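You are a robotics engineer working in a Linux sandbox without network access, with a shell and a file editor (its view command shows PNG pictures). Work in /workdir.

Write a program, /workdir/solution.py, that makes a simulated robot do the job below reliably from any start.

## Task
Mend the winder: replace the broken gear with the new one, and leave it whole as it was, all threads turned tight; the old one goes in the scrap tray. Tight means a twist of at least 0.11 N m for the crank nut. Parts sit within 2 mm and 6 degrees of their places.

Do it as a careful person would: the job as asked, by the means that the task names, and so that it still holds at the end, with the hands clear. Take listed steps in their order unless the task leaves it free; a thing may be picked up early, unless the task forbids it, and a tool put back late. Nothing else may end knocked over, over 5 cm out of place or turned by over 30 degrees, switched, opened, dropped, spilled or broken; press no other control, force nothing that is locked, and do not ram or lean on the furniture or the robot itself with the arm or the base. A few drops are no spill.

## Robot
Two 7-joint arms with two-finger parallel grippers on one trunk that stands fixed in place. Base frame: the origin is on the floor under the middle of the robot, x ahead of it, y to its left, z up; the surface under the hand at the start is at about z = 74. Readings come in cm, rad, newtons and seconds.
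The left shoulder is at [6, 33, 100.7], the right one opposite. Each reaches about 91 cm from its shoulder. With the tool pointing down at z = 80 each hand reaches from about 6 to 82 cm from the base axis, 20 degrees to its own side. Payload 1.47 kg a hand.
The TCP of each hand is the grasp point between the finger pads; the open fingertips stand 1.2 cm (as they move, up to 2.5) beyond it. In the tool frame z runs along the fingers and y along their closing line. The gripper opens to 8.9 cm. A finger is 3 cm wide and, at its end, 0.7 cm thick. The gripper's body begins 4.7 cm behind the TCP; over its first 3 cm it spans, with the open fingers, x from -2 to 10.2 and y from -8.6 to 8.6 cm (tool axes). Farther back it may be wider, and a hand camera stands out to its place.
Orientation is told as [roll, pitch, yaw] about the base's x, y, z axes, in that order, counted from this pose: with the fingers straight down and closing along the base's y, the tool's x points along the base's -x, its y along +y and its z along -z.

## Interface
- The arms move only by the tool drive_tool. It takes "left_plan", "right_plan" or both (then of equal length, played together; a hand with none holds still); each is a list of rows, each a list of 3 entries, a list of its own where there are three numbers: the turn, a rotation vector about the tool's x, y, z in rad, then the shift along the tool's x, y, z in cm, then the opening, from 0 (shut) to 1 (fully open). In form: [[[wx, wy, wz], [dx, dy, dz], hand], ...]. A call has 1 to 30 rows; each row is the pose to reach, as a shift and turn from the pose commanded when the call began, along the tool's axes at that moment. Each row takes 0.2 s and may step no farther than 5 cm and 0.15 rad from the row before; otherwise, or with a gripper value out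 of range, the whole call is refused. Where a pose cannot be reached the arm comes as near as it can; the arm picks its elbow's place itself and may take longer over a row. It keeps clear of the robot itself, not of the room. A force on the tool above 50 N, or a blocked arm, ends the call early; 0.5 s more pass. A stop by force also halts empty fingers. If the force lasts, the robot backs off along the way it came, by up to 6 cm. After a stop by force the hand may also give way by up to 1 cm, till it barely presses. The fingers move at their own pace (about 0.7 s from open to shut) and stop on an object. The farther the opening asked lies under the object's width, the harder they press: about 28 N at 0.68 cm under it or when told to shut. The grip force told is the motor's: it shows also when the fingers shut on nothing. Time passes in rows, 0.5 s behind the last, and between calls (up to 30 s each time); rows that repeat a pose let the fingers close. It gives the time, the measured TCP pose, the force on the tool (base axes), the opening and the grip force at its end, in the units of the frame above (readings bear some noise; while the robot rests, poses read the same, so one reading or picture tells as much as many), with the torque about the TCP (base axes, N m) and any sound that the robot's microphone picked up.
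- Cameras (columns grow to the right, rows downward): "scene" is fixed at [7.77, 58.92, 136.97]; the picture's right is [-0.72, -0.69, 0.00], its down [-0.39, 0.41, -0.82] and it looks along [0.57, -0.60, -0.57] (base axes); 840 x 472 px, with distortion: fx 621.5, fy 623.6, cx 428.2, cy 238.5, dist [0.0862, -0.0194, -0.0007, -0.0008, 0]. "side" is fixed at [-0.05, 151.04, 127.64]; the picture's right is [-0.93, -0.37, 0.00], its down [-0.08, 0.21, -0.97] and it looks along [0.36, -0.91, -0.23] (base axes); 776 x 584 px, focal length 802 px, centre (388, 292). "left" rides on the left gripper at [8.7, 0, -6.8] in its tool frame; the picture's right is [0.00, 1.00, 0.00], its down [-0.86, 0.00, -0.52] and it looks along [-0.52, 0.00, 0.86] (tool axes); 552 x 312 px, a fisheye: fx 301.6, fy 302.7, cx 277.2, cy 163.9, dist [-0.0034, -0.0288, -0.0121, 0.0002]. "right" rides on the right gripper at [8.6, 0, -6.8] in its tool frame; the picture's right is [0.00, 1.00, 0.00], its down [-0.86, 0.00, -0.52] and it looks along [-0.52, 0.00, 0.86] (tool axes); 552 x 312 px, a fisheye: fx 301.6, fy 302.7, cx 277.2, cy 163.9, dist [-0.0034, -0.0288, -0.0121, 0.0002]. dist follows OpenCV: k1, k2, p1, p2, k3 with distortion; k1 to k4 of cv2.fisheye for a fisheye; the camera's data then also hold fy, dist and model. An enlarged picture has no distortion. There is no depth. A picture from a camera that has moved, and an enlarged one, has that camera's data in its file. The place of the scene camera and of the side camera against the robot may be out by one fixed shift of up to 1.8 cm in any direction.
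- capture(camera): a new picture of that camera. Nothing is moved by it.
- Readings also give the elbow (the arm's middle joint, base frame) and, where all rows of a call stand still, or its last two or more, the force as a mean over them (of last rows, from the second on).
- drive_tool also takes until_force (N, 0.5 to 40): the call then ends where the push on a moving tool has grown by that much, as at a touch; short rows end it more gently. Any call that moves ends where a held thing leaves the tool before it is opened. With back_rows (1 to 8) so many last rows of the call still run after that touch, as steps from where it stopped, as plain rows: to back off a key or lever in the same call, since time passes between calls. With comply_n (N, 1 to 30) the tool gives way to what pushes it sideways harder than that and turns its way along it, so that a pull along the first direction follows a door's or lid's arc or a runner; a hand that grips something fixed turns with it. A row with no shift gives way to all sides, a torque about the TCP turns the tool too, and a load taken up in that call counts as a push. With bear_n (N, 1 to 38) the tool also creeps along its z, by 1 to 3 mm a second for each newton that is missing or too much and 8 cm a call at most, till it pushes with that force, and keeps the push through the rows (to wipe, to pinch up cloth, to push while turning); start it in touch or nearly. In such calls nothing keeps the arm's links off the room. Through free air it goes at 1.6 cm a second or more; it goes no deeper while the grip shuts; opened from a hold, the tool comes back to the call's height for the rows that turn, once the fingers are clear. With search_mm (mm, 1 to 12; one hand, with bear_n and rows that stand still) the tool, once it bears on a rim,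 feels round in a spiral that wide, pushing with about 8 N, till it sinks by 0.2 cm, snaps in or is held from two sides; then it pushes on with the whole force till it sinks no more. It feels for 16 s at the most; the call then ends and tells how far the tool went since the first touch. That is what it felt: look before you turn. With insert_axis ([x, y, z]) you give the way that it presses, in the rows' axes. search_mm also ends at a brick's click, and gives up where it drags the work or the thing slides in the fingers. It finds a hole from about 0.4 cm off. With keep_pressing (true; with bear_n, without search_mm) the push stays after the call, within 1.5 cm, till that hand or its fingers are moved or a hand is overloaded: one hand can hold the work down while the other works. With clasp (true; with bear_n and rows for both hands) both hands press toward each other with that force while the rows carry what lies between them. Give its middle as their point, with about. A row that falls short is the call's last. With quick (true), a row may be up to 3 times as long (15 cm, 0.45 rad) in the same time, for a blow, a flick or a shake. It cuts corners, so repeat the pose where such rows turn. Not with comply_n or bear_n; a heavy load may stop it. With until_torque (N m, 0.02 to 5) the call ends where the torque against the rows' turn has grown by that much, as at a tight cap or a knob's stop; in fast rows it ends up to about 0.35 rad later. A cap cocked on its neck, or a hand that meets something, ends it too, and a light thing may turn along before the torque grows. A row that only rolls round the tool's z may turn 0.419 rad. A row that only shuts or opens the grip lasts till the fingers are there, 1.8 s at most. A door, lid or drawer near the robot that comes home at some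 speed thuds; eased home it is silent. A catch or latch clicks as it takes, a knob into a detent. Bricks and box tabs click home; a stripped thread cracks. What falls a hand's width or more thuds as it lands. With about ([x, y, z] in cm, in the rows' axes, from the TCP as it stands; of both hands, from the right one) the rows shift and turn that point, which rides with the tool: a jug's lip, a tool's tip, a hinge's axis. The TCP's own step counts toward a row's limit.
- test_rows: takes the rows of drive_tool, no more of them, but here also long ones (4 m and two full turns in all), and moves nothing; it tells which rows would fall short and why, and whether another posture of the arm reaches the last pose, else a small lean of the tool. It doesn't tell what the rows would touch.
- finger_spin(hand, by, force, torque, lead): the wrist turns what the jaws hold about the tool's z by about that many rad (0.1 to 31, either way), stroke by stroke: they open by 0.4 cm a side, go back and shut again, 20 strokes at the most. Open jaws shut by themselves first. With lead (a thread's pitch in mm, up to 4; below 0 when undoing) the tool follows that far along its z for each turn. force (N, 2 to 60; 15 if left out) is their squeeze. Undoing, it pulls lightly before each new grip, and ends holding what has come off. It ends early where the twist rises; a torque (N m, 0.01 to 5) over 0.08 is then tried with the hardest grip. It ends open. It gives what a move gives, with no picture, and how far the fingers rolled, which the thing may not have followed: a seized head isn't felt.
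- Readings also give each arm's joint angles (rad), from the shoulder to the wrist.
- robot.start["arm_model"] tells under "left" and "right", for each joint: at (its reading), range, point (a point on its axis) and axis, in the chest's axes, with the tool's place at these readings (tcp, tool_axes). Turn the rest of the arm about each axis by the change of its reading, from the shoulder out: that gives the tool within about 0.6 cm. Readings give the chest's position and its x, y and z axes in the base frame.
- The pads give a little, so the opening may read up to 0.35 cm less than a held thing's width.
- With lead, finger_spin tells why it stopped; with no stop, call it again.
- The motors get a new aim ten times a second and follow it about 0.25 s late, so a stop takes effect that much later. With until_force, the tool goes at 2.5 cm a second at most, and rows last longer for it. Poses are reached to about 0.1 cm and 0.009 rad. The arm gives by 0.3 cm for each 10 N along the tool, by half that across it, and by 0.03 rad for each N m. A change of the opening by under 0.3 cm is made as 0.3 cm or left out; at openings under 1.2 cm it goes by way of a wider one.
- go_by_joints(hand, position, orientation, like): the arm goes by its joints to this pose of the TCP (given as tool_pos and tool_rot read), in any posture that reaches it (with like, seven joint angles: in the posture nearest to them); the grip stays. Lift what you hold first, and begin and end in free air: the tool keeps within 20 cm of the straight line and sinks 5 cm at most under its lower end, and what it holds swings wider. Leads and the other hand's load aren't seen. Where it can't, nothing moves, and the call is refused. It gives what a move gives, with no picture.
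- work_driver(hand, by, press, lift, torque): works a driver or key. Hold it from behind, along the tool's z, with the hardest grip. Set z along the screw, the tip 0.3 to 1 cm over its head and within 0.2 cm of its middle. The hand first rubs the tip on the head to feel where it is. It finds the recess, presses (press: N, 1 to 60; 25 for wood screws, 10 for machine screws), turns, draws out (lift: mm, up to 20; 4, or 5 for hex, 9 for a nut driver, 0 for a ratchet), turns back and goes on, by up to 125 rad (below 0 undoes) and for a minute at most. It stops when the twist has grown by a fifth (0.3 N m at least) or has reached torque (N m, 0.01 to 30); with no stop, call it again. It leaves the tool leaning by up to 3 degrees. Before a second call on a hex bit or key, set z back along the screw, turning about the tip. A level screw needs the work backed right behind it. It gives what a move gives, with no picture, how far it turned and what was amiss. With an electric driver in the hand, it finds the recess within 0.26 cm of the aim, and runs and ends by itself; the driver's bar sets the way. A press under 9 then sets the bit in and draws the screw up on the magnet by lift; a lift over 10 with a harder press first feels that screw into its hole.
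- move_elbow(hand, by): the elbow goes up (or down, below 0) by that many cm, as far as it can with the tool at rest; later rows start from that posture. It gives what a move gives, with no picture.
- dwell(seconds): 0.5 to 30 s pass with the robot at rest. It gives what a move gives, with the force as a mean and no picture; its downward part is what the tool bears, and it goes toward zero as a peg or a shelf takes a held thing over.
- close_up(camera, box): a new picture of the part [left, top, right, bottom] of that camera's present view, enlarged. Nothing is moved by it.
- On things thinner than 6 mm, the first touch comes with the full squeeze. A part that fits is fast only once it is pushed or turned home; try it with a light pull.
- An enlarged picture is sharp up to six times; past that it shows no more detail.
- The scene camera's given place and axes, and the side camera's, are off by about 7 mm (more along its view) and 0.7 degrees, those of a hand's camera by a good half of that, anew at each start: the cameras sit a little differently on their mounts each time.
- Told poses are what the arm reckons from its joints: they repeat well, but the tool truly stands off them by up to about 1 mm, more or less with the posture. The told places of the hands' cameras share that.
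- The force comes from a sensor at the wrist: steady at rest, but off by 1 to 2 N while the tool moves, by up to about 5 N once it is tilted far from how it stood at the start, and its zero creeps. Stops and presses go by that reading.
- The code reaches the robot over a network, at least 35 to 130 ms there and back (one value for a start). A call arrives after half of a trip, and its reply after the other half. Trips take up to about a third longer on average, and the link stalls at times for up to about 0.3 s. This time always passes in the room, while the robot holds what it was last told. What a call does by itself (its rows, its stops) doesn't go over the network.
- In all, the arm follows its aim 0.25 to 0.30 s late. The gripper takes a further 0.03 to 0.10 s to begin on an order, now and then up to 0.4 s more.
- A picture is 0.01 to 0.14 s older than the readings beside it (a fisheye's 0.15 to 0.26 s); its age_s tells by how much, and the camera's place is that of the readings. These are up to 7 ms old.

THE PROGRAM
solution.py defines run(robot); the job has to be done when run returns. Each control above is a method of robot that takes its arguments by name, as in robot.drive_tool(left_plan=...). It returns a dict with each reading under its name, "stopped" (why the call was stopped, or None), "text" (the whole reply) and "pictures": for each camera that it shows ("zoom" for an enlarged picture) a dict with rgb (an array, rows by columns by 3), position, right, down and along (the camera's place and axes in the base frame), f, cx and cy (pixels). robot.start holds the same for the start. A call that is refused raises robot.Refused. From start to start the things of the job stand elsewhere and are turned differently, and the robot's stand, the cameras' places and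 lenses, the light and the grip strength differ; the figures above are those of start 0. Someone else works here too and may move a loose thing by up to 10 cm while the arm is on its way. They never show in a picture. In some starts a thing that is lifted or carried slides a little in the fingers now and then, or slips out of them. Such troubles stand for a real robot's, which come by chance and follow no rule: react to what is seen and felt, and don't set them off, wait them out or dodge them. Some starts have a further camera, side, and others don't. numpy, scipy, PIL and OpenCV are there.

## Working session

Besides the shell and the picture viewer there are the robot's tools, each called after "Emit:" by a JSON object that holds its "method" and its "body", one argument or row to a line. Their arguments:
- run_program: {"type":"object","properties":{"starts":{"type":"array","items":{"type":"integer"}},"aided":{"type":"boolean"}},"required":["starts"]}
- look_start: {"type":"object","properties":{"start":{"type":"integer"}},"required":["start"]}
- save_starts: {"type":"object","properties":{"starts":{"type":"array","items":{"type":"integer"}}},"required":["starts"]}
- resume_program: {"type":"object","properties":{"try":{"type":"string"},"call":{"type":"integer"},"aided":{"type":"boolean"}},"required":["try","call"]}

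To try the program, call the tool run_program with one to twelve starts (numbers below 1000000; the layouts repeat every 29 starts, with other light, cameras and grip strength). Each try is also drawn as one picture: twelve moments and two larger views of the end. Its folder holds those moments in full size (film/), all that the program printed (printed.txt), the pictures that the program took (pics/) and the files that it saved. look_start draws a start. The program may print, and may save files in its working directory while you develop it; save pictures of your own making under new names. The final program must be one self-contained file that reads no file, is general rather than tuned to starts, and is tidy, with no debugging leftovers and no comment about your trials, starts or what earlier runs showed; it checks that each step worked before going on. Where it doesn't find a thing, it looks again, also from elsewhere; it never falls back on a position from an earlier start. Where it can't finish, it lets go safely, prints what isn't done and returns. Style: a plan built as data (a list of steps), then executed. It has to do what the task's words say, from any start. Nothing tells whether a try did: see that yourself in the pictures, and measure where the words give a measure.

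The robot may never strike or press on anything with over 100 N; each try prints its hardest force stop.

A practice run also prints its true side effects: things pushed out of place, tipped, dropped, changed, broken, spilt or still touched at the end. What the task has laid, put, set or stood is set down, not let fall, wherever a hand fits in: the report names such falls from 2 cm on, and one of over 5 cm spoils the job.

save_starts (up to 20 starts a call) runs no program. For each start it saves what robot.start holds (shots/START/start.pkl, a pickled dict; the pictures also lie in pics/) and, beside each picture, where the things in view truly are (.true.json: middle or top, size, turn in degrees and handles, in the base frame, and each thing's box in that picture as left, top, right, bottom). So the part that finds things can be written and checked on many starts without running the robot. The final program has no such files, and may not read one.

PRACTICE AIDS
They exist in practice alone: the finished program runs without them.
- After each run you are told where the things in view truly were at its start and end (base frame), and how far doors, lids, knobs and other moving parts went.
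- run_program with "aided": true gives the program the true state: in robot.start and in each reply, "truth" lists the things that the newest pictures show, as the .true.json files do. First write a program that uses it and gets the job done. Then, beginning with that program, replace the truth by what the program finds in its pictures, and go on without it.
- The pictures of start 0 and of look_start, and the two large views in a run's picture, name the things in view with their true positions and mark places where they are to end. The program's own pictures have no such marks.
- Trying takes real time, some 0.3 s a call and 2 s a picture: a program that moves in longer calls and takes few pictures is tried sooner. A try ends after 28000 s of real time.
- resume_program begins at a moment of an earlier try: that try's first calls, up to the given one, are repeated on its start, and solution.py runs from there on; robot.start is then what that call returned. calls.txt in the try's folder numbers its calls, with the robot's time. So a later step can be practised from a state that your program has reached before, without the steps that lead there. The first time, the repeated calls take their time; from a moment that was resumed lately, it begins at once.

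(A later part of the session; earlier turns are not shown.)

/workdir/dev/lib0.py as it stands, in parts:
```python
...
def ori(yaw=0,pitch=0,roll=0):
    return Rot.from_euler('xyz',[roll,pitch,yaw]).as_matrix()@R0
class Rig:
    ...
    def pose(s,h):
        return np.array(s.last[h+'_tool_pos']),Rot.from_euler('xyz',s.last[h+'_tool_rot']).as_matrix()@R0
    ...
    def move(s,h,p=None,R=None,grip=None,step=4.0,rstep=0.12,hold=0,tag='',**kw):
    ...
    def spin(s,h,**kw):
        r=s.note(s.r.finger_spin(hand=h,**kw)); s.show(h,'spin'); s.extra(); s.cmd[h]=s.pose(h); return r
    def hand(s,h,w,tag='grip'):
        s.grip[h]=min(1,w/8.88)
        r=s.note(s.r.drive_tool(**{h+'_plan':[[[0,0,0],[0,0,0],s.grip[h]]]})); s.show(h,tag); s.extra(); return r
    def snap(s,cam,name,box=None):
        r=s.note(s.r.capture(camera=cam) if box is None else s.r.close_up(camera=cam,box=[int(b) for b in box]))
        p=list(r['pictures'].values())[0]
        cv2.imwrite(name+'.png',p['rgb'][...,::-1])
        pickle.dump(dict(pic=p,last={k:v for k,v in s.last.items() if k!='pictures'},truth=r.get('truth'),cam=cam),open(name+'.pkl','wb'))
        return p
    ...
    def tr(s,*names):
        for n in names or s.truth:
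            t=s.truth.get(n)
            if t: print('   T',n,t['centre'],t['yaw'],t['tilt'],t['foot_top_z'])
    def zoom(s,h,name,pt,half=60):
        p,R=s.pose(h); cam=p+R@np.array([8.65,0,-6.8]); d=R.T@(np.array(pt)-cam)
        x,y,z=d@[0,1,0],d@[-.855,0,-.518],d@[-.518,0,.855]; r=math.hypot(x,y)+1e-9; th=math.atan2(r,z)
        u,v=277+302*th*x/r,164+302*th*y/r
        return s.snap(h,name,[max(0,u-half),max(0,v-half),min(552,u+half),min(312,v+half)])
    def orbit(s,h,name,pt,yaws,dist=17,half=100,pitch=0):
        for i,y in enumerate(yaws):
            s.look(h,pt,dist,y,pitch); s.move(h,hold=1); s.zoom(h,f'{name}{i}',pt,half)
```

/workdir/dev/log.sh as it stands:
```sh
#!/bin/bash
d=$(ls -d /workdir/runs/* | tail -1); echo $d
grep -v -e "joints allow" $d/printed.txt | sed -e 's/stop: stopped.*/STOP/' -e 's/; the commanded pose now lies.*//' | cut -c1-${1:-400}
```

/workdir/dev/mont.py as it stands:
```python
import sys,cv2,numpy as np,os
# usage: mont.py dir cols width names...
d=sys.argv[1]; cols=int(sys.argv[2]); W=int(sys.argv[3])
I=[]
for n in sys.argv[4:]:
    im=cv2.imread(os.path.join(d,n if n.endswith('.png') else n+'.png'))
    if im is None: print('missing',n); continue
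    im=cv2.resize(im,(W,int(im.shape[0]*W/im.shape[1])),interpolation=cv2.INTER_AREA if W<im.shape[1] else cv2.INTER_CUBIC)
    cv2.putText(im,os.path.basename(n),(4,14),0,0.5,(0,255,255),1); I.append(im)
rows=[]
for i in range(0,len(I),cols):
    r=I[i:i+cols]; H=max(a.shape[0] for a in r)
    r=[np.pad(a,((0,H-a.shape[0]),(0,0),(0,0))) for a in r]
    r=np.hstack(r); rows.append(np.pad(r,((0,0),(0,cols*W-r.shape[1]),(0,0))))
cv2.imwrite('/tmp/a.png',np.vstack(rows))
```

View /tmp/a.png

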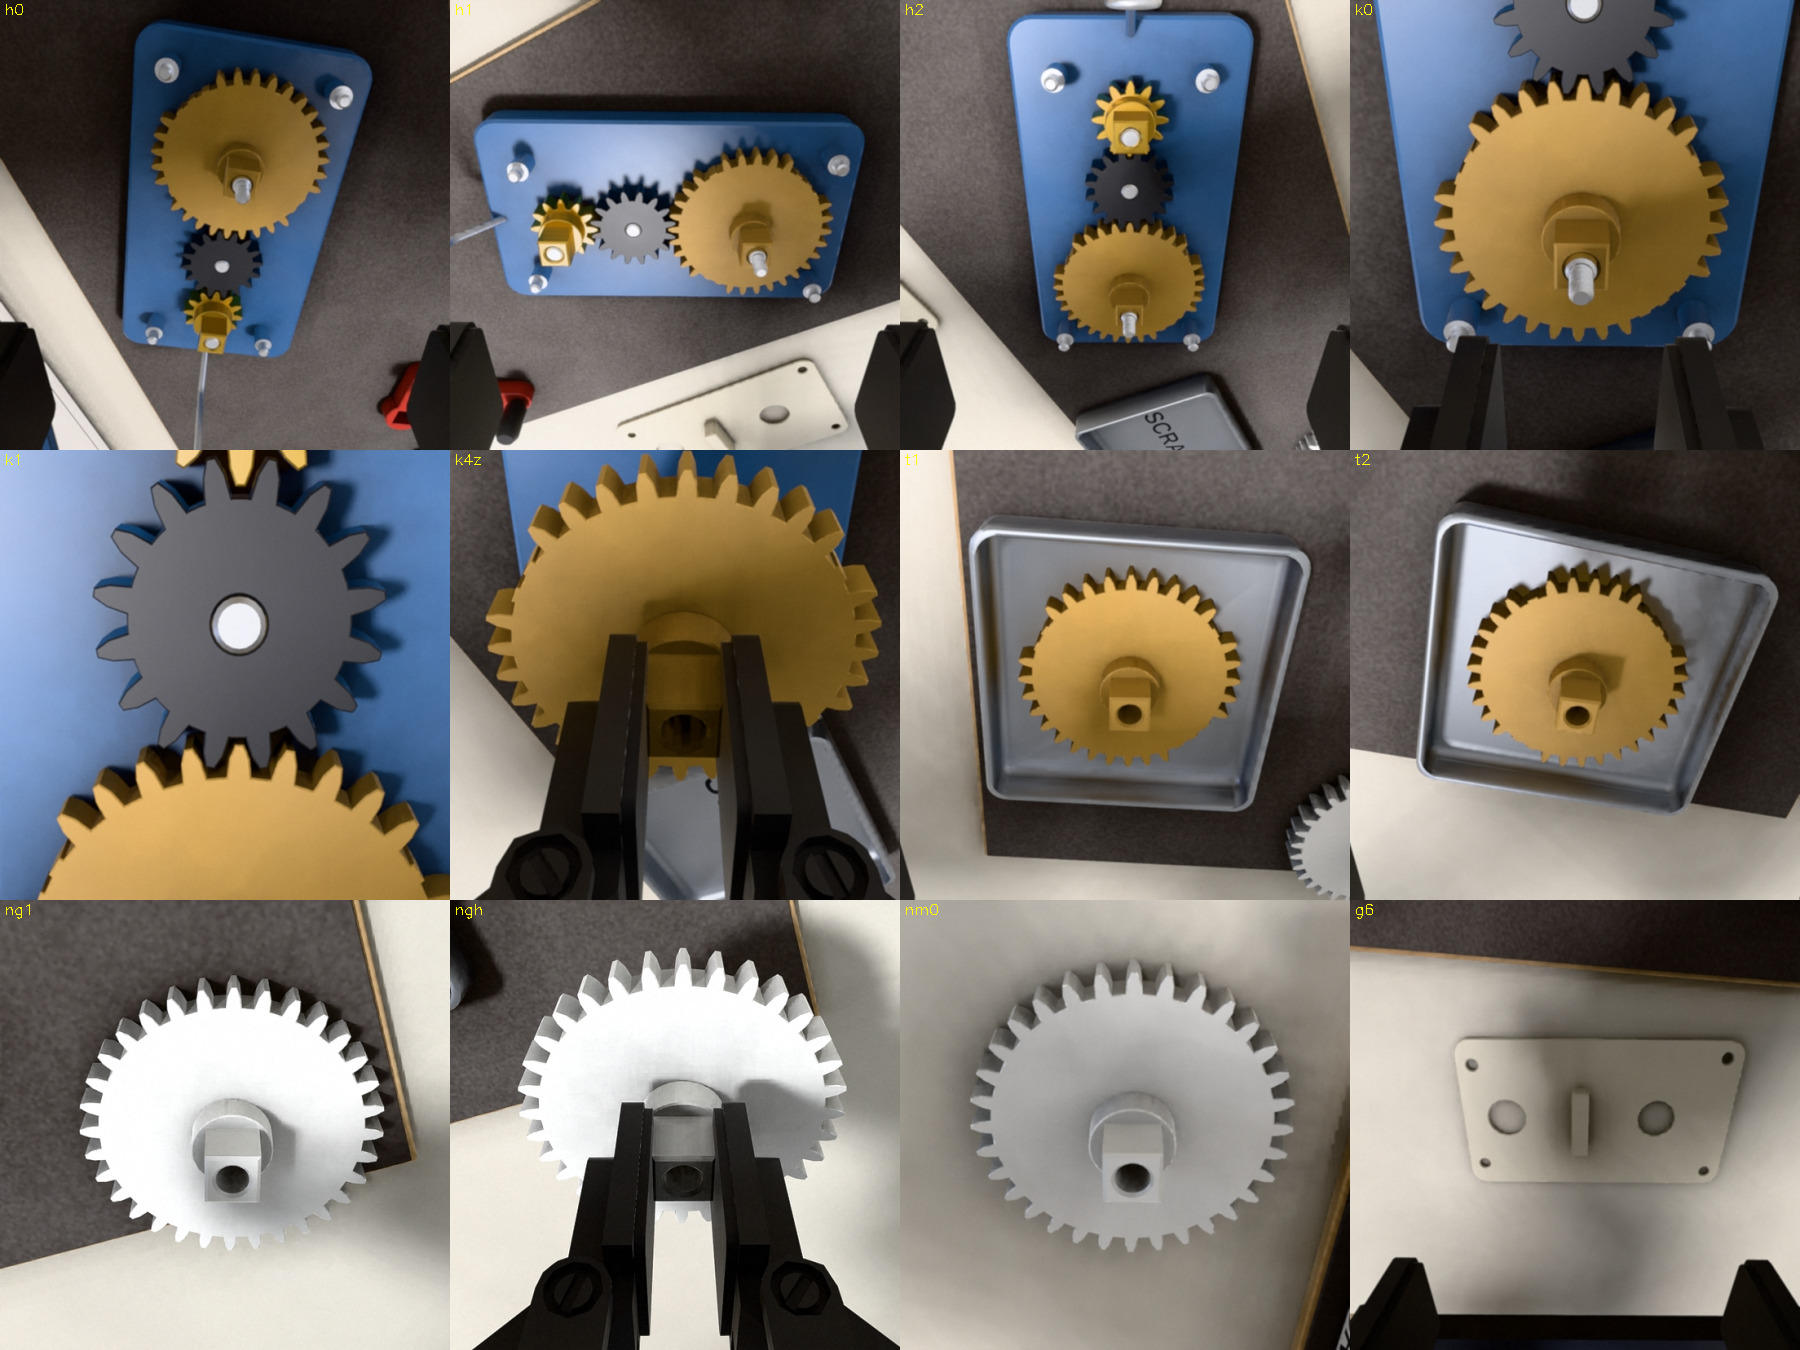

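```bash
cd /workdir; cat > dev/e9.py <<'EOF'
def run(robot):
    g=Rig(robot); T=dict(g.truth); L='left'
    psi=math.radians(-119.6); ex=np.array([math.cos(psi),math.sin(psi),0]); ey=np.array([-ex[1],ex[0],0]); O=np.array([57.88,14.18,0]); Z=np.array([0,0,1.])
    M=np.array([39.97,5.05,0]); Rm=ori(-math.pi/2); R=ori(psi)
    g.move(L,M+Z*84,Rm,grip=3); g.move(L,M+Z*78.6,Rm,step=1,hold=1); g.hand(L,0.6); g.move(L,M+Z*88,Rm,step=2)
    g.move(L,O+Z*88,R); g.move(L,O+Z*86.3,R,hold=1); g.zoom(L,'i0',O+Z*82,110); g.snap('side','i0s',[290,290,420,400])
    g.move(L,O+Z*80.8,R,step=0.2,until_force=4,tag='gear'); g.tr('new gear'); g.zoom(L,'i1',O+Z*78,110)
    g.hand(L,3); g.move(L,O+Z*90,R); g.tr('new gear','idler gear','spindle pinion')
    g.orbit(L,'w',O-3.8*ex+Z*77.5,[psi,psi-1.57],dist=24,half=130)
    Q=np.array([39.05,24.98,0]);R2=ori(-math.pi); R=ori(psi-math.pi/2); P=O-5.0*ex
    g.move(L,Q+Z*90,R2,grip=2.6); g.move(L,Q+Z*80,R2); g.move(L,Q+Z*77.2,R2,step=1,hold=1); g.hand(L,0); g.move(L,Q+Z*90,R2,step=2)
    g.move(L,P+Z*90,R); g.move(L,P+Z*85,R); g.snap(L,'j0'); g.move(L,P+Z*80.5,R,step=0.2,until_force=4,tag='guard'); g.tr('gear guard'); g.hand(L,2.6); g.move(L,P+Z*90,R); g.snap(L,'j1'); g.tr('gear guard')
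    R=ori(psi); C=np.array([52.08,35.96,0]); P=O+3.1*ex
    g.move(L,C+Z*90,R,grip=3.6); g.move(L,C+Z*81,R); g.move(L,C+Z*77.5,R,step=1,hold=1); g.hand(L,1.0); g.move(L,C+Z*90,R,step=2)
    g.move(L,P+Z*90,R); g.move(L,P+Z*84.5,R,hold=1); g.zoom(L,'l0',O+Z*82,60); g.move(L,P+Z*80.6,R,step=0.2,until_force=4,tag='crank'); g.zoom(L,'l1',O+Z*80,60); g.tr('winder crank'); g.hand(L,3.6); g.move(L,P+Z*90,R); g.snap(L,'l2'); g.tr('winder crank')
    N=np.array([53.02,45.92,0])
    g.move(L,N+Z*90,R,grip=8.88); g.orbit(L,'nut',N+Z*75.5,[psi+1.2,psi-1.57,psi],dist=18,half=45)
    g.move(L,N+Z*83,R,grip=3.4); g.move(L,N+Z*77.6,R,step=1,hold=1); g.hand(L,1.4); g.move(L,N+Z*90,R,step=2)
    g.move(L,O+Z*90,R); g.move(L,O+Z*85,R,hold=1); g.zoom(L,'o0',O+Z*82,60); g.move(L,O+Z*82.5,R,step=0.1,until_force=3,tag='nut'); g.zoom(L,'o1',O+Z*82,60); g.tr('crank nut')
EOF
cat dev/lib0.py dev/e9.py > solution.py
```

```text
(no output)
```

Emit:
{"method": "resume_program", "body": {
  "try": "runs/011_start0",
  "call": 183,
  "aided": true
}}

```text
start 0: the program ran to its end; ended at 581 s after 62 calls; force stops 0; side effects: winder nut is still touched; picture: runs/012_start0/film.png
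truly, at the start (base frame, cm): winder base middle [60.4, 18.5, 80.1], turned -119.0 degrees; new gear middle [64.1, -11.7, 76.4], turned -112.0 degrees; gear guard middle [59.8, 17.5, 78.8], turned -119.0 degrees; winder crank middle [57.0, 12.6, 80.7], turned -119.0 degrees; winding cone middle [62.6, 22.5, 83.3], turned -119.0 degrees; crank nut middle [57.9, 14.2, 80.9], turned -119.0 degrees; broken gear middle [57.9, 14.2, 78.3], turned -119.0 degrees; scrap tray top [52.2, -2.5, 75.2], turned -4.0 degrees; scrap tray middle [52.2, -2.5, 75.8], turned -94.0 degrees; winder parts board middle [58.9, 18.3, 74.4], turned -94.0 degrees
truly, at the end (base frame, cm): winder base middle [60.3, 18.5, 80.1], turned -120.0 degrees; new gear middle [57.8, 14.2, 78.3], turned -120.0 degrees; idler gear middle [60.8, 19.4, 77.2], turned -120.0 degrees; spindle pinion middle [62.6, 22.5, 78.3], turned -120.0 degrees; gear guard middle [44.4, 22.3, 75.4], turned -98.0 degrees; winder crank middle [56.9, 12.6, 80.7], turned -120.0 degrees; winding cone middle [66.0, 46.1, 79.5], turned -121.0 degrees; crank nut middle [57.8, 14.2, 81.5], turned -97.0 degrees; broken gear middle [52.1, -2.4, 76.8], turned -90.0 degrees; scrap tray top [52.2, -2.5, 75.2], turned -4.0 degrees; winder parts board middle [58.9, 18.3, 74.4], turned -94.0 degrees; scrap tray middle [52.2, -2.5, 75.8], turned -94.0 degrees; winder leaflet middle [86.0, 17.3, 87.3], turned -94.0 degrees
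3.64, 45.62, 84.04] [-0.005, 0.0, 2.62] F [0.3, 0.5, -0.7] T [-0.05, 0.04, -0.01] o 8.84 g 0.0 stop: None
    | left joints allow a turn about the tool's z of: [2.269, -4.538]
 t 563.1 left [53.64, 45.6, 84.03] [-0.005, 0.0, 2.621] F [0.3, 0.5, -0.9] T [-0.06, 0.05, -0.01] o 8.84 g 0.1 stop: None
    | left joints allow a turn about the tool's z of: [2.269, -4.538]
look t 566.5 left [53.38, 46.46, 84.05] [0.0, 0.0, -2.084] F [0.1, 0.6, -1.0] T [-0.06, 0.02, -0.02] o 8.84 g 0.0 stop: None
    | left joints allow a turn about the tool's z of: [3.84, -2.967]
 t 567.5 left [53.37, 46.46, 84.06] [0.0, 0.0, -2.086] F [0.2, 0.5, -0.8] T [-0.06, 0.03, -0.02] o 8.84 g 0.0 stop: None
    | left joints allow a turn about the tool's z of: [3.84, -2.967]
 t 568.4 left [52.96, 45.88, 82.97] [0.0, 0.0, -2.086] F [0.0, 0.3, -0.8] T [-0.04, 0.02, -0.01] o 3.36 g 0.1 stop: None
    | left joints allow a turn about the tool's z of: [3.84, -2.967]
 t 570.4 left [52.98, 45.95, 77.58] [0.002, 0.0, -2.086] F [0.1, 0.5, -0.6] T [-0.07, 0.02, -0.01] o 3.36 g 0.1 stop: None
    | left joints allow a turn about the tool's z of: [4.538, -2.967]
grip t 571.4 left [52.97, 45.96, 77.57] [0.002, 0.0, -2.086] F [0.3, 0.6, -0.7] T [-0.07, 0.05, -0.01] o 2.04 g 21.8 stop: None
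    | left joints allow a turn about the tool's z of: [4.538, -2.967]
 t 573.4 left [53.07, 45.89, 89.99] [0.002, 0.0, -2.086] F [0.1, 0.3, -0.9] T [-0.05, 0.02, -0.02] o 2.04 g 21.6 stop: None
    | left joints allow a turn about the tool's z of: [3.665, -2.967]
 t 575.8 left [57.89, 14.23, 90.01] [0.002, 0.0, -2.084] F [0.1, 0.8, -0.8] T [-0.09, 0.01, -0.03] o 2.04 g 22.3 stop: None
    | left joints allow a turn about the tool's z of: [4.538, -2.269]
 t 577.0 left [57.92, 14.19, 84.98] [-0.003, -0.002, -2.087] F [0.0, 0.5, -1.1] T [-0.07, 0.02, -0.02] o 2.04 g 21.8 stop: None
    | left joints allow a turn about the tool's z of: [4.538, -2.269]
nut t 580.8 left [57.86, 14.21, 83.58] [-0.003, -0.002, -2.087] F [0.0, 0.8, -0.7] T [-0.05, 0.04, -0.01] o 2.04 g 21.9 stop: stopped in row 16 (left hand): the force on the tool changed by as much as was asked; the commanded pose now lies on the row's line, as far along as the tool got
    | left joints allow a turn about the tool's z of: [4.538, -2.269]
    | stopped in row 16 (left hand): the force on the tool changed by as much as was asked; the commanded pose now lies on the row's line, as far along as the tool got
   T crank nut [57.8, 14.2, 81.5] -97.0 0 [80.8, 82.2]
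```

```bash
cd /workdir; dev/log.sh | grep -v -e "^ t " -e look ; d=$(ls -d runs/* | tail -1); python3 dev/mont.py $d 4 450 i0 i1 w0 w1 l0 l1 o0 o1 nut0 j0 j1 l2; tail -3 $d/calls.txt
```

```text
/workdir/runs/012_start0
grip t 495.5 left [40.01, 5.06, 78.58] [0.002, -0.002, -1.568] F [0.4, 0.1, -0.7] T [-0.02, 0.03, -0.01] o 1.41 g 21.9 stop: None
gear t 504.0 left [57.91, 14.14, 83.58] [0.0, 0.004, -2.09] F [0.3, 0.4, -1.4] T [-0.05, 0.04, -0.01] o 1.41 g 21.5 STOP
    | stopped in row 16 (left hand): the force on the tool changed by as much as was asked
   T new gear [57.9, 14.2, 80.7] -120.0 0 [79.0, 82.4]
grip t 505.1 left [57.93, 14.13, 83.61] [-0.002, -0.005, -2.089] F [0.3, 0.4, -0.5] T [-0.04, 0.04, -0.01] o 2.96 g 0.0 stop: None
   T new gear [57.9, 14.2, 78.3] -120.0 0 [76.7, 80.0]
   T idler gear [60.9, 19.5, 77.2] -120.0 0 [76.7, 77.7]
   T spindle pinion [62.6, 22.6, 78.3] -120.0 0 [76.7, 80.0]
grip t 518.7 left [39.04, 24.88, 77.16] [-0.003, 0.003, -3.14] F [0.1, 0.4, -0.7] T [-0.02, 0.01, 0.0] o 1.01 g 28.0 stop: None
    | heard: thud
    | stopped in row 4 (left hand): the held thing left the tool; the commanded pose is now the measured one
guard t 528.2 left [60.35, 18.53, 80.45] [-0.001, 0.002, 2.627] F [0.2, 0.2, -0.7] T [-0.02, 0.02, -0.01] o 0.0 g 22.8 stop: None
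   T gear guard [44.4, 22.3, 75.4] -98.0 6 [74.0, 76.9]
grip t 529.5 left [60.35, 18.53, 80.46] [-0.001, 0.002, 2.627] F [0.3, 0.2, -0.6] T [-0.02, 0.04, -0.01] o 2.6 g 0.1 stop: None
   T gear guard [44.4, 22.3, 75.4] -98.0 6 [74.0, 76.9]
grip t 538.4 left [52.05, 35.97, 77.53] [-0.003, -0.002, -2.086] F [0.1, 0.4, -0.2] T [-0.06, 0.03, 0.0] o 1.76 g 18.7 stop: None
crank t 548.0 left [56.36, 11.41, 81.29] [-0.002, 0.005, -2.085] F [0.1, 0.5, -0.1] T [-0.02, 0.0, -0.02] o 1.76 g 19.0 STOP
    | stopped in row 19 (left hand): the force on the tool changed by as much as was asked
   T winder crank [57.0, 12.7, 80.7] -120.0 0 [78.6, 82.8]
grip t 549.1 left [56.3, 11.46, 81.3] [-0.002, 0.005, -2.085] F [0.3, 0.5, -0.7] T [-0.06, 0.04, -0.02] o 3.57 g 0.1 stop: None
   T winder crank [57.0, 12.6, 80.7] -120.0 4 [78.4, 82.9]
grip t 571.4 left [52.97, 45.96, 77.57] [0.002, 0.0, -2.086] F [0.3, 0.6, -0.7] T [-0.07, 0.05, -0.01] o 2.04 g 21.8 stop: None
nut t 580.8 left [57.86, 14.21, 83.58] [-0.003, -0.002, -2.087] F [0.0, 0.8, -0.7] T [-0.05, 0.04, -0.01] o 2.04 g 21.9 STOP
    | stopped in row 16 (left hand): the force on the tool changed by as much as was asked
   T crank nut [57.8, 14.2, 81.5] -97.0 0 [80.8, 82.2]
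243 577.1 s close_up
244 580.8 s drive_tool
245 580.9 s close_up
```

View /tmp/a.png

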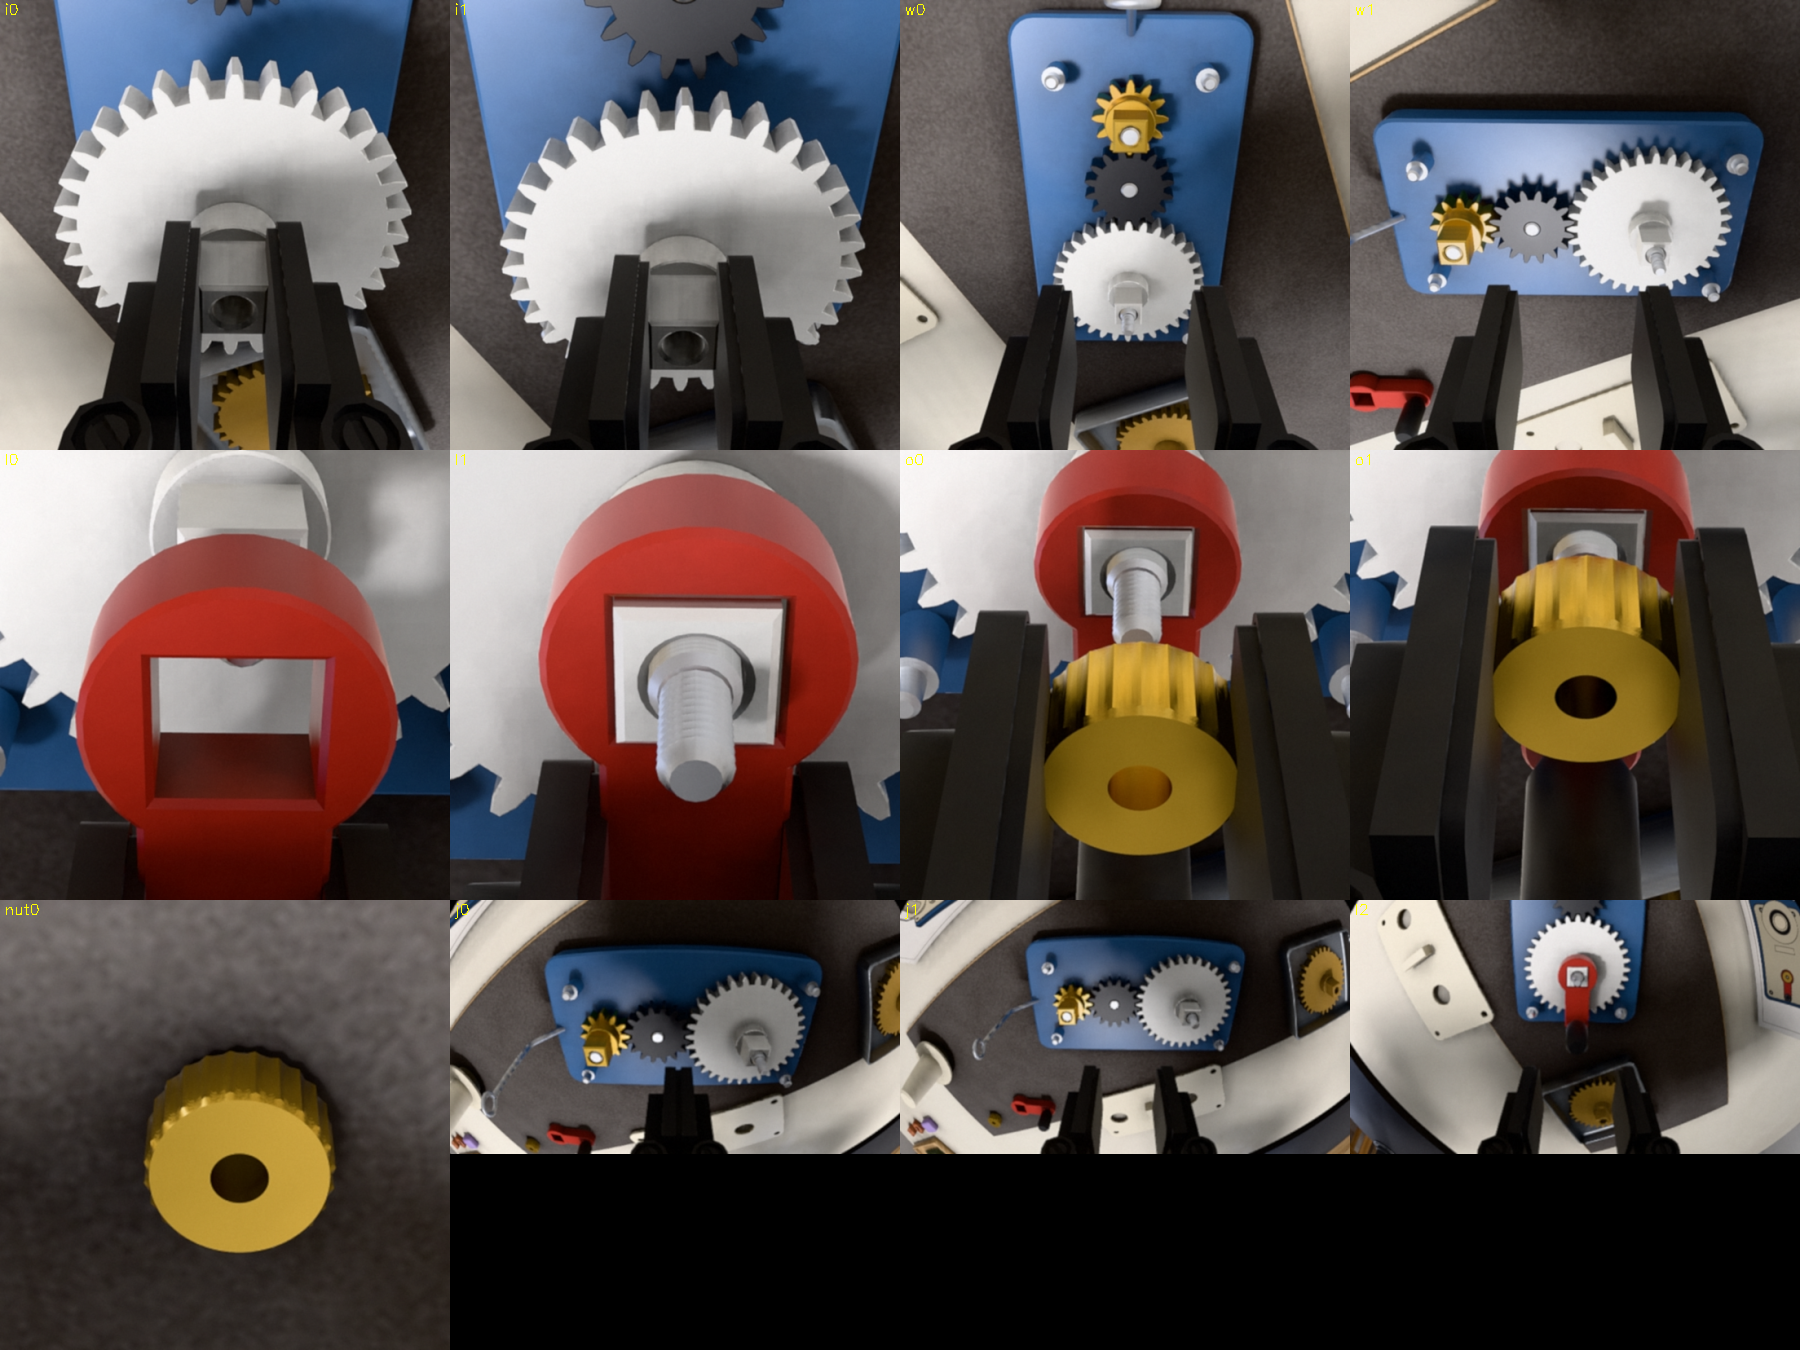

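```bash
cd /workdir; cat > dev/e10.py <<'EOF'
def run(robot):
    g=Rig(robot); T=dict(g.truth); L='left'; g.grip[L]=1.4/8.88
    for i in range(5):
        r=g.spin(L,by=12.6,force=25,lead=1.0,torque=0.15); g.snap(L,f's{i}'); g.tr('crank nut','winder base','winder crank')
        if r['stopped']: break
    r=g.spin(L,by=2,force=25,lead=1.0,torque=0.15); g.snap(L,f's{i}'); g.tr('crank nut','winder base','winder crank')
    print(r['text'])
    g.hand(L,1.0)
    p,R=g.pose(L)
    for k in range(1,12):
        g.move(L,p,R@Rot.from_rotvec([0,0,0.02*k]).as_matrix(),hold=2,tag='twist')
    g.snap(L,'s9'); g.tr('crank nut','winder base','winder crank')
EOF
cat dev/lib0.py dev/e10.py > solution.py
```

```text
(no output)
```

Emit:
{"method": "resume_program", "body": {
  "try": "runs/012_start0",
  "call": 244,
  "aided": true
}}

```text
start 0: the program ran to its end; ended at 604 s after 17 calls; force stops 0; side effects: none; picture: runs/013_start0/film.png
truly, at the start (base frame, cm): winder base middle [60.4, 18.5, 80.1], turned -119.0 degrees; new gear middle [64.1, -11.7, 76.4], turned -112.0 degrees; gear guard middle [59.8, 17.5, 78.8], turned -119.0 degrees; winder crank middle [57.0, 12.6, 80.7], turned -119.0 degrees; winding cone middle [62.6, 22.5, 83.3], turned -119.0 degrees; crank nut middle [57.9, 14.2, 80.9], turned -119.0 degrees; broken gear middle [57.9, 14.2, 78.3], turned -119.0 degrees; scrap tray top [52.2, -2.5, 75.2], turned -4.0 degrees; scrap tray middle [52.2, -2.5, 75.8], turned -94.0 degrees; winder parts board middle [58.9, 18.3, 74.4], turned -94.0 degrees
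truly, at the end (base frame, cm): winder base middle [60.3, 18.5, 80.1], turned -120.0 degrees; new gear middle [57.8, 14.2, 78.3], turned -120.0 degrees; idler gear middle [60.8, 19.5, 77.2], turned -120.0 degrees; spindle pinion middle [62.6, 22.6, 78.3], turned -120.0 degrees; gear guard middle [68.3, 12.9, 76.6], turned -126.0 degrees; winder crank middle [52.8, 37.2, 76.9], turned -120.0 degrees; winding cone middle [74.0, 49.4, 77.1], turned -40.0 degrees; crank nut middle [53.0, 45.9, 75.5], turned -97.0 degrees; broken gear middle [52.1, -2.4, 76.8], turned -90.0 degrees; scrap tray top [52.2, -2.5, 75.2], turned -4.0 degrees; winder parts board middle [58.9, 18.3, 74.4], turned -94.0 degrees; scrap tray middle [52.2, -2.5, 75.8], turned -94.0 degrees; winder leaflet middle [86.0, 17.3, 87.3], turned -94.0 degrees
6] F [-0.1, 0.6, -0.6] T [-0.07, -0.01, -0.03] o 1.01 g 0.1 stop: None
    | left joints allow a turn about the tool's z of: [4.363, -2.269]
twist t 592.0 left [65.62, 9.77, 83.51] [0.007, 0.005, -2.339] F [0.2, 0.9, -0.8] T [-0.11, 0.02, -0.02] o 1.01 g 0.0 stop: None
    | left joints allow a turn about the tool's z of: [4.363, -2.269]
twist t 593.2 left [65.62, 9.77, 83.51] [0.007, 0.005, -2.356] F [-0.1, 0.7, -0.9] T [-0.09, -0.02, -0.02] o 1.01 g 0.1 stop: None
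    | left joints allow a turn about the tool's z of: [4.363, -2.443]
twist t 594.4 left [65.62, 9.77, 83.51] [0.007, 0.005, -2.377] F [0.2, 0.8, -0.7] T [-0.1, 0.03, -0.01] o 1.01 g 0.1 stop: None
    | left joints allow a turn about the tool's z of: [4.363, -2.443]
twist t 595.6 left [65.62, 9.77, 83.52] [0.007, 0.005, -2.395] F [0.0, 0.7, -0.7] T [-0.09, 0.0, -0.02] o 1.01 g 0.1 stop: None
    | left joints allow a turn about the tool's z of: [4.363, -2.443]
twist t 596.8 left [65.62, 9.78, 83.52] [0.007, 0.005, -2.417] F [0.0, 0.9, -0.8] T [-0.12, 0.01, -0.02] o 1.01 g 0.0 stop: None
    | left joints allow a turn about the tool's z of: [4.363, -2.443]
twist t 598.0 left [65.62, 9.78, 83.52] [0.007, 0.005, -2.438] F [0.1, 1.0, -0.6] T [-0.14, 0.03, -0.03] o 1.01 g 0.0 stop: None
    | left joints allow a turn about the tool's z of: [4.363, -2.443]
twist t 599.2 left [65.62, 9.78, 83.52] [0.007, 0.005, -2.456] F [0.0, 0.9, -0.8] T [-0.12, 0.01, -0.03] o 1.01 g 0.1 stop: None
    | left joints allow a turn about the tool's z of: [4.189, -2.443]
twist t 600.5 left [65.62, 9.78, 83.52] [0.007, 0.005, -2.478] F [0.2, 0.7, -0.8] T [-0.1, 0.04, -0.02] o 1.01 g 0.0 stop: None
    | left joints allow a turn about the tool's z of: [4.189, -2.443]
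twist t 601.7 left [65.62, 9.78, 83.53] [0.007, 0.006, -2.494] F [0.0, 0.7, -0.7] T [-0.09, 0.0, -0.03] o 1.01 g 0.0 stop: None
    | left joints allow a turn about the tool's z of: [4.189, -2.443]
twist t 602.9 left [65.62, 9.79, 83.53] [0.007, 0.005, -2.517] F [0.1, 0.8, -0.7] T [-0.11, 0.02, -0.03] o 1.01 g 0.0 stop: None
    | left joints allow a turn about the tool's z of: [4.189, -2.443]
twist t 604.0 left [65.62, 9.79, 83.53] [0.007, 0.005, -2.534] F [0.1, 0.6, -0.6] T [-0.08, 0.02, -0.02] o 1.01 g 0.0 stop: None
    | left joints allow a turn about the tool's z of: [4.189, -2.618]
   T crank nut [53.0, 45.9, 75.5] -97.0 0 [74.8, 76.2]
   T winder base [60.3, 18.5, 80.1] -120.0 0 [74.8, 85.4]
   T winder crank [52.8, 37.2, 76.9] -120.0 0 [74.8, 79.0]
```

```bash
cd /workdir; dev/log.sh | grep -v -e "^right_"
```

```text
/workdir/runs/013_start0
spin t 587.5 left [65.63, 9.76, 83.51] [0.007, 0.005, -2.316] F [0.2, 0.5, -0.7] T [-0.05, 0.03, -0.02] o 0.0 g 22.4 stop: the jaws are shut, and hold nothing
    | fingers rolled: 0.0
    | strokes: 0
    | stopped: the jaws are shut, and hold nothing
   T crank nut [53.0, 45.9, 75.5] -97.0 0 [74.8, 76.2]
   T winder base [60.3, 18.5, 80.1] -120.0 0 [74.8, 85.4]
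   T winder crank [52.8, 37.2, 76.9] -120.0 0 [74.8, 79.0]
spin t 589.8 left [65.62, 9.76, 83.51] [0.007, 0.005, -2.316] F [0.1, 0.6, -0.8] T [-0.06, 0.01, -0.02] o 0.0 g 22.5 stop: the jaws are shut, and hold nothing
    | fingers rolled: 0.0
    | strokes: 0
    | stopped: the jaws are shut, and hold nothing
   T crank nut [53.0, 45.9, 75.5] -97.0 0 [74.8, 76.2]
   T winder base [60.3, 18.5, 80.1] -120.0 0 [74.8, 85.4]
   T winder crank [52.8, 37.2, 76.9] -120.0 0 [74.8, 79.0]
t: 589.8
left_tool_pos: [65.62, 9.76, 83.51]
left_tool_rot: [0.007, 0.005, -2.316]
left_ft_force: [0.1, 0.6, -0.8]
left_mean force: [0.1, 0.54, -0.72]
left_torque: [-0.06, 0.01, -0.02]
left_opening: 0.0
left_grasp_force: 22.5
left_joint angles: [0.813, 0.81, -0.632, 1.4, 0.504, 1.084, 0.923]
left_elbow: [24.79, 17.6, 117.8]
chest position: [0.01, -0.01, 100.67]
chest axes: [[1.0, 0.0, 0.0], [0.0, 1.0, 0.0], [0.0, 0.0, 1.0]]
fingers rolled: 0.0
strokes: 0
stopped: the jaws are shut, and hold nothing
grip t 590.8 left [65.62, 9.76, 83.51] [0.007, 0.005, -2.316] F [-0.1, 0.6, -0.6] T [-0.07, -0.01, -0.03] o 1.01 g 0.1 stop: None
twist t 592.0 left [65.62, 9.77, 83.51] [0.007, 0.005, -2.339] F [0.2, 0.9, -0.8] T [-0.11, 0.02, -0.02] o 1.01 g 0.0 stop: None
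twist t 593.2 left [65.62, 9.77, 83.51] [0.007, 0.005, -2.356] F [-0.1, 0.7, -0.9] T [-0.09, -0.02, -0.02] o 1.01 g 0.1 stop: None
twist t 594.4 left [65.62, 9.77, 83.51] [0.007, 0.005, -2.377] F [0.2, 0.8, -0.7] T [-0.1, 0.03, -0.01] o 1.01 g 0.1 stop: None
twist t 595.6 left [65.62, 9.77, 83.52] [0.007, 0.005, -2.395] F [0.0, 0.7, -0.7] T [-0.09, 0.0, -0.02] o 1.01 g 0.1 stop: None
twist t 596.8 left [65.62, 9.78, 83.52] [0.007, 0.005, -2.417] F [0.0, 0.9, -0.8] T [-0.12, 0.01, -0.02] o 1.01 g 0.0 stop: None
twist t 598.0 left [65.62, 9.78, 83.52] [0.007, 0.005, -2.438] F [0.1, 1.0, -0.6] T [-0.14, 0.03, -0.03] o 1.01 g 0.0 stop: None
twist t 599.2 left [65.62, 9.78, 83.52] [0.007, 0.005, -2.456] F [0.0, 0.9, -0.8] T [-0.12, 0.01, -0.03] o 1.01 g 0.1 stop: None
twist t 600.5 left [65.62, 9.78, 83.52] [0.007, 0.005, -2.478] F [0.2, 0.7, -0.8] T [-0.1, 0.04, -0.02] o 1.01 g 0.0 stop: None
twist t 601.7 left [65.62, 9.78, 83.53] [0.007, 0.006, -2.494] F [0.0, 0.7, -0.7] T [-0.09, 0.0, -0.03] o 1.01 g 0.0 stop: None
twist t 602.9 left [65.62, 9.79, 83.53] [0.007, 0.005, -2.517] F [0.1, 0.8, -0.7] T [-0.11, 0.02, -0.03] o 1.01 g 0.0 stop: None
twist t 604.0 left [65.62, 9.79, 83.53] [0.007, 0.005, -2.534] F [0.1, 0.6, -0.6] T [-0.08, 0.02, -0.02] o 1.01 g 0.0 stop: None
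   T crank nut [53.0, 45.9, 75.5] -97.0 0 [74.8, 76.2]
   T winder base [60.3, 18.5, 80.1] -120.0 0 [74.8, 85.4]
   T winder crank [52.8, 37.2, 76.9] -120.0 0 [74.8, 79.0]
```

```bash
cd /workdir; cat > dev/e10.py <<'EOF'
def run(robot):
    g=Rig(robot); T=dict(g.truth); L='left'; g.grip[L]=1.4/8.88
    psi=math.radians(-119.6); O=np.array([57.88,14.18,0]); Z=np.array([0,0,1.]); R=ori(psi)
    g.move(L,O+Z*90,R); g.move(L,[53,36,90],R); g.move(L,[53,36,78.3],R); g.move(L,[53,36,76],R,step=0.2,until_force=3,tag='touch'); g.hand(L,3.5); g.move(L,[53,36,80],R)
    g.move(L,[53,36,77.6],R,step=1,hold=1); g.hand(L,1.4); g.move(L,[53,36,90],R,step=2)
    g.move(L,O+Z*90,R); g.move(L,O+Z*85,R,hold=1); g.move(L,O+Z*82.5,R,step=0.1,until_force=3,tag='nut'); g.tr('crank nut')
    for i in range(5):
        r=g.spin(L,by=12.6,force=25,lead=1.0,torque=0.15); g.snap(L,f's{i}'); g.tr('crank nut','winder base','winder crank')
        if r['stopped']: break
    r=g.spin(L,by=2,force=25,lead=1.0,torque=0.15); g.snap(L,f's{i}'); g.tr('crank nut','winder base','winder crank')
    print(r['text'])
    g.hand(L,1.0)
    p,R=g.pose(L)
    for k in range(1,12):
        g.move(L,p,R@Rot.from_rotvec([0,0,0.02*k]).as_matrix(),hold=2,tag='twist')
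    g.snap(L,'s9'); g.tr('crank nut','winder base','winder crank')
EOF
cat dev/lib0.py dev/e10.py > solution.py
```

```text
(no output)
```

Emit:
{"method": "resume_program", "body": {
  "try": "runs/007_start0",
  "call": 42,
  "aided": true
}}

```text
start 0: the program ran to its end; ended at 480 s after 33 calls; force stops 0; side effects: winder nut is still touched; picture: runs/014_start0/film.png
truly, at the start (base frame, cm): winder base middle [60.4, 18.5, 80.1], turned -119.0 degrees; new gear middle [64.1, -11.7, 76.4], turned -112.0 degrees; gear guard middle [59.8, 17.5, 78.8], turned -119.0 degrees; winder crank middle [57.0, 12.6, 80.7], turned -119.0 degrees; winding cone middle [62.6, 22.5, 83.3], turned -119.0 degrees; crank nut middle [57.9, 14.2, 80.9], turned -119.0 degrees; broken gear middle [57.9, 14.2, 78.3], turned -119.0 degrees; scrap tray top [52.2, -2.5, 75.2], turned -4.0 degrees; scrap tray middle [52.2, -2.5, 75.8], turned -94.0 degrees; winder parts board middle [58.9, 18.3, 74.4], turned -94.0 degrees
truly, at the end (base frame, cm): winder base middle [60.3, 18.5, 80.1], turned -120.0 degrees; new gear middle [64.1, -11.7, 76.4], turned -112.0 degrees; spindle pinion middle [62.6, 22.5, 78.3], turned -120.0 degrees; gear guard middle [59.7, 17.5, 78.8], turned -120.0 degrees; winder crank middle [56.9, 12.6, 80.7], turned -120.0 degrees; winding cone middle [66.0, 46.1, 79.5], turned -121.0 degrees; crank nut middle [57.8, 14.2, 80.9], turned -98.0 degrees; broken gear middle [57.8, 14.2, 78.3], turned -120.0 degrees; scrap tray top [52.1, -2.5, 75.2], turned -4.0 degrees; winder parts board middle [58.9, 18.3, 74.4], turned -94.0 degrees; scrap tray middle [52.1, -2.5, 75.8], turned -94.0 degrees; winder leaflet middle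 [86.0, 17.3, 87.3], turned -94.0 degrees
7, 0.7, -0.4] T [-0.06, 0.07, -0.02] o 2.04 g 27.5 stop: None
    | left joints allow a turn about the tool's z of: [2.793, -4.538]
twist t 468.1 left [57.87, 14.18, 83.1] [-0.01, -0.016, 1.873] F [0.3, 0.4, -0.4] T [-0.07, 0.06, 0.16] o 2.04 g 27.5 stop: None
    | left joints allow a turn about the tool's z of: [2.793, -4.538]
twist t 469.2 left [57.87, 14.18, 83.1] [-0.011, -0.016, 1.851] F [0.4, 0.0, -0.5] T [-0.04, 0.06, 0.18] o 2.04 g 27.4 stop: None
    | left joints allow a turn about the tool's z of: [2.793, -4.538]
twist t 470.4 left [57.87, 14.18, 83.1] [-0.01, -0.014, 1.831] F [0.3, 0.1, -0.5] T [-0.03, 0.04, 0.13] o 2.04 g 27.7 stop: None
    | left joints allow a turn about the tool's z of: [2.618, -4.712]
twist t 471.6 left [57.86, 14.18, 83.1] [-0.014, -0.017, 1.807] F [0.6, 0.2, -0.7] T [-0.06, 0.08, 0.24] o 2.04 g 27.9 stop: None
    | left joints allow a turn about the tool's z of: [2.618, -4.712]
twist t 472.8 left [57.86, 14.19, 83.1] [-0.012, -0.016, 1.789] F [0.5, 0.5, -0.6] T [-0.07, 0.11, 0.31] o 2.04 g 28.1 stop: None
    | left joints allow a turn about the tool's z of: [2.618, -4.712]
twist t 474.0 left [57.86, 14.19, 83.1] [-0.013, -0.016, 1.77] F [0.6, 0.5, -0.7] T [-0.08, 0.07, 0.38] o 2.08 g 27.9 stop: None
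    | left joints allow a turn about the tool's z of: [2.618, -4.712]
twist t 475.2 left [57.87, 14.19, 83.1] [-0.009, -0.019, 1.747] F [0.1, 0.5, -0.7] T [-0.05, 0.06, 0.38] o 2.08 g 27.4 stop: None
    | left joints allow a turn about the tool's z of: [2.618, -4.712]
twist t 476.4 left [57.86, 14.19, 83.1] [-0.011, -0.019, 1.728] F [0.4, 0.6, -0.7] T [-0.06, 0.05, 0.32] o 2.08 g 28.2 stop: None
    | left joints allow a turn about the tool's z of: [2.618, -4.712]
twist t 477.7 left [57.87, 14.17, 83.1] [-0.007, -0.019, 1.703] F [0.1, 0.5, -0.6] T [-0.05, 0.08, 0.31] o 2.12 g 28.1 stop: None
    | left joints allow a turn about the tool's z of: [2.618, -4.712]
twist t 478.9 left [57.87, 14.17, 83.1] [-0.008, -0.017, 1.686] F [0.3, 0.5, -0.6] T [-0.09, 0.07, 0.32] o 2.12 g 28.1 stop: None
    | left joints allow a turn about the tool's z of: [2.618, -4.712]
twist t 480.1 left [57.87, 14.19, 83.1] [-0.009, -0.018, 1.667] F [0.3, 0.6, -0.8] T [-0.06, 0.07, 0.3] o 2.12 g 27.6 stop: None
    | left joints allow a turn about the tool's z of: [2.443, -4.712]
   T crank nut [57.8, 14.2, 80.9] -98.0 0 [80.2, 81.6]
   T winder base [60.3, 18.5, 80.1] -120.0 0 [74.8, 85.4]
   T winder crank [56.9, 12.6, 80.7] -120.0 4 [78.4, 82.9]
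```

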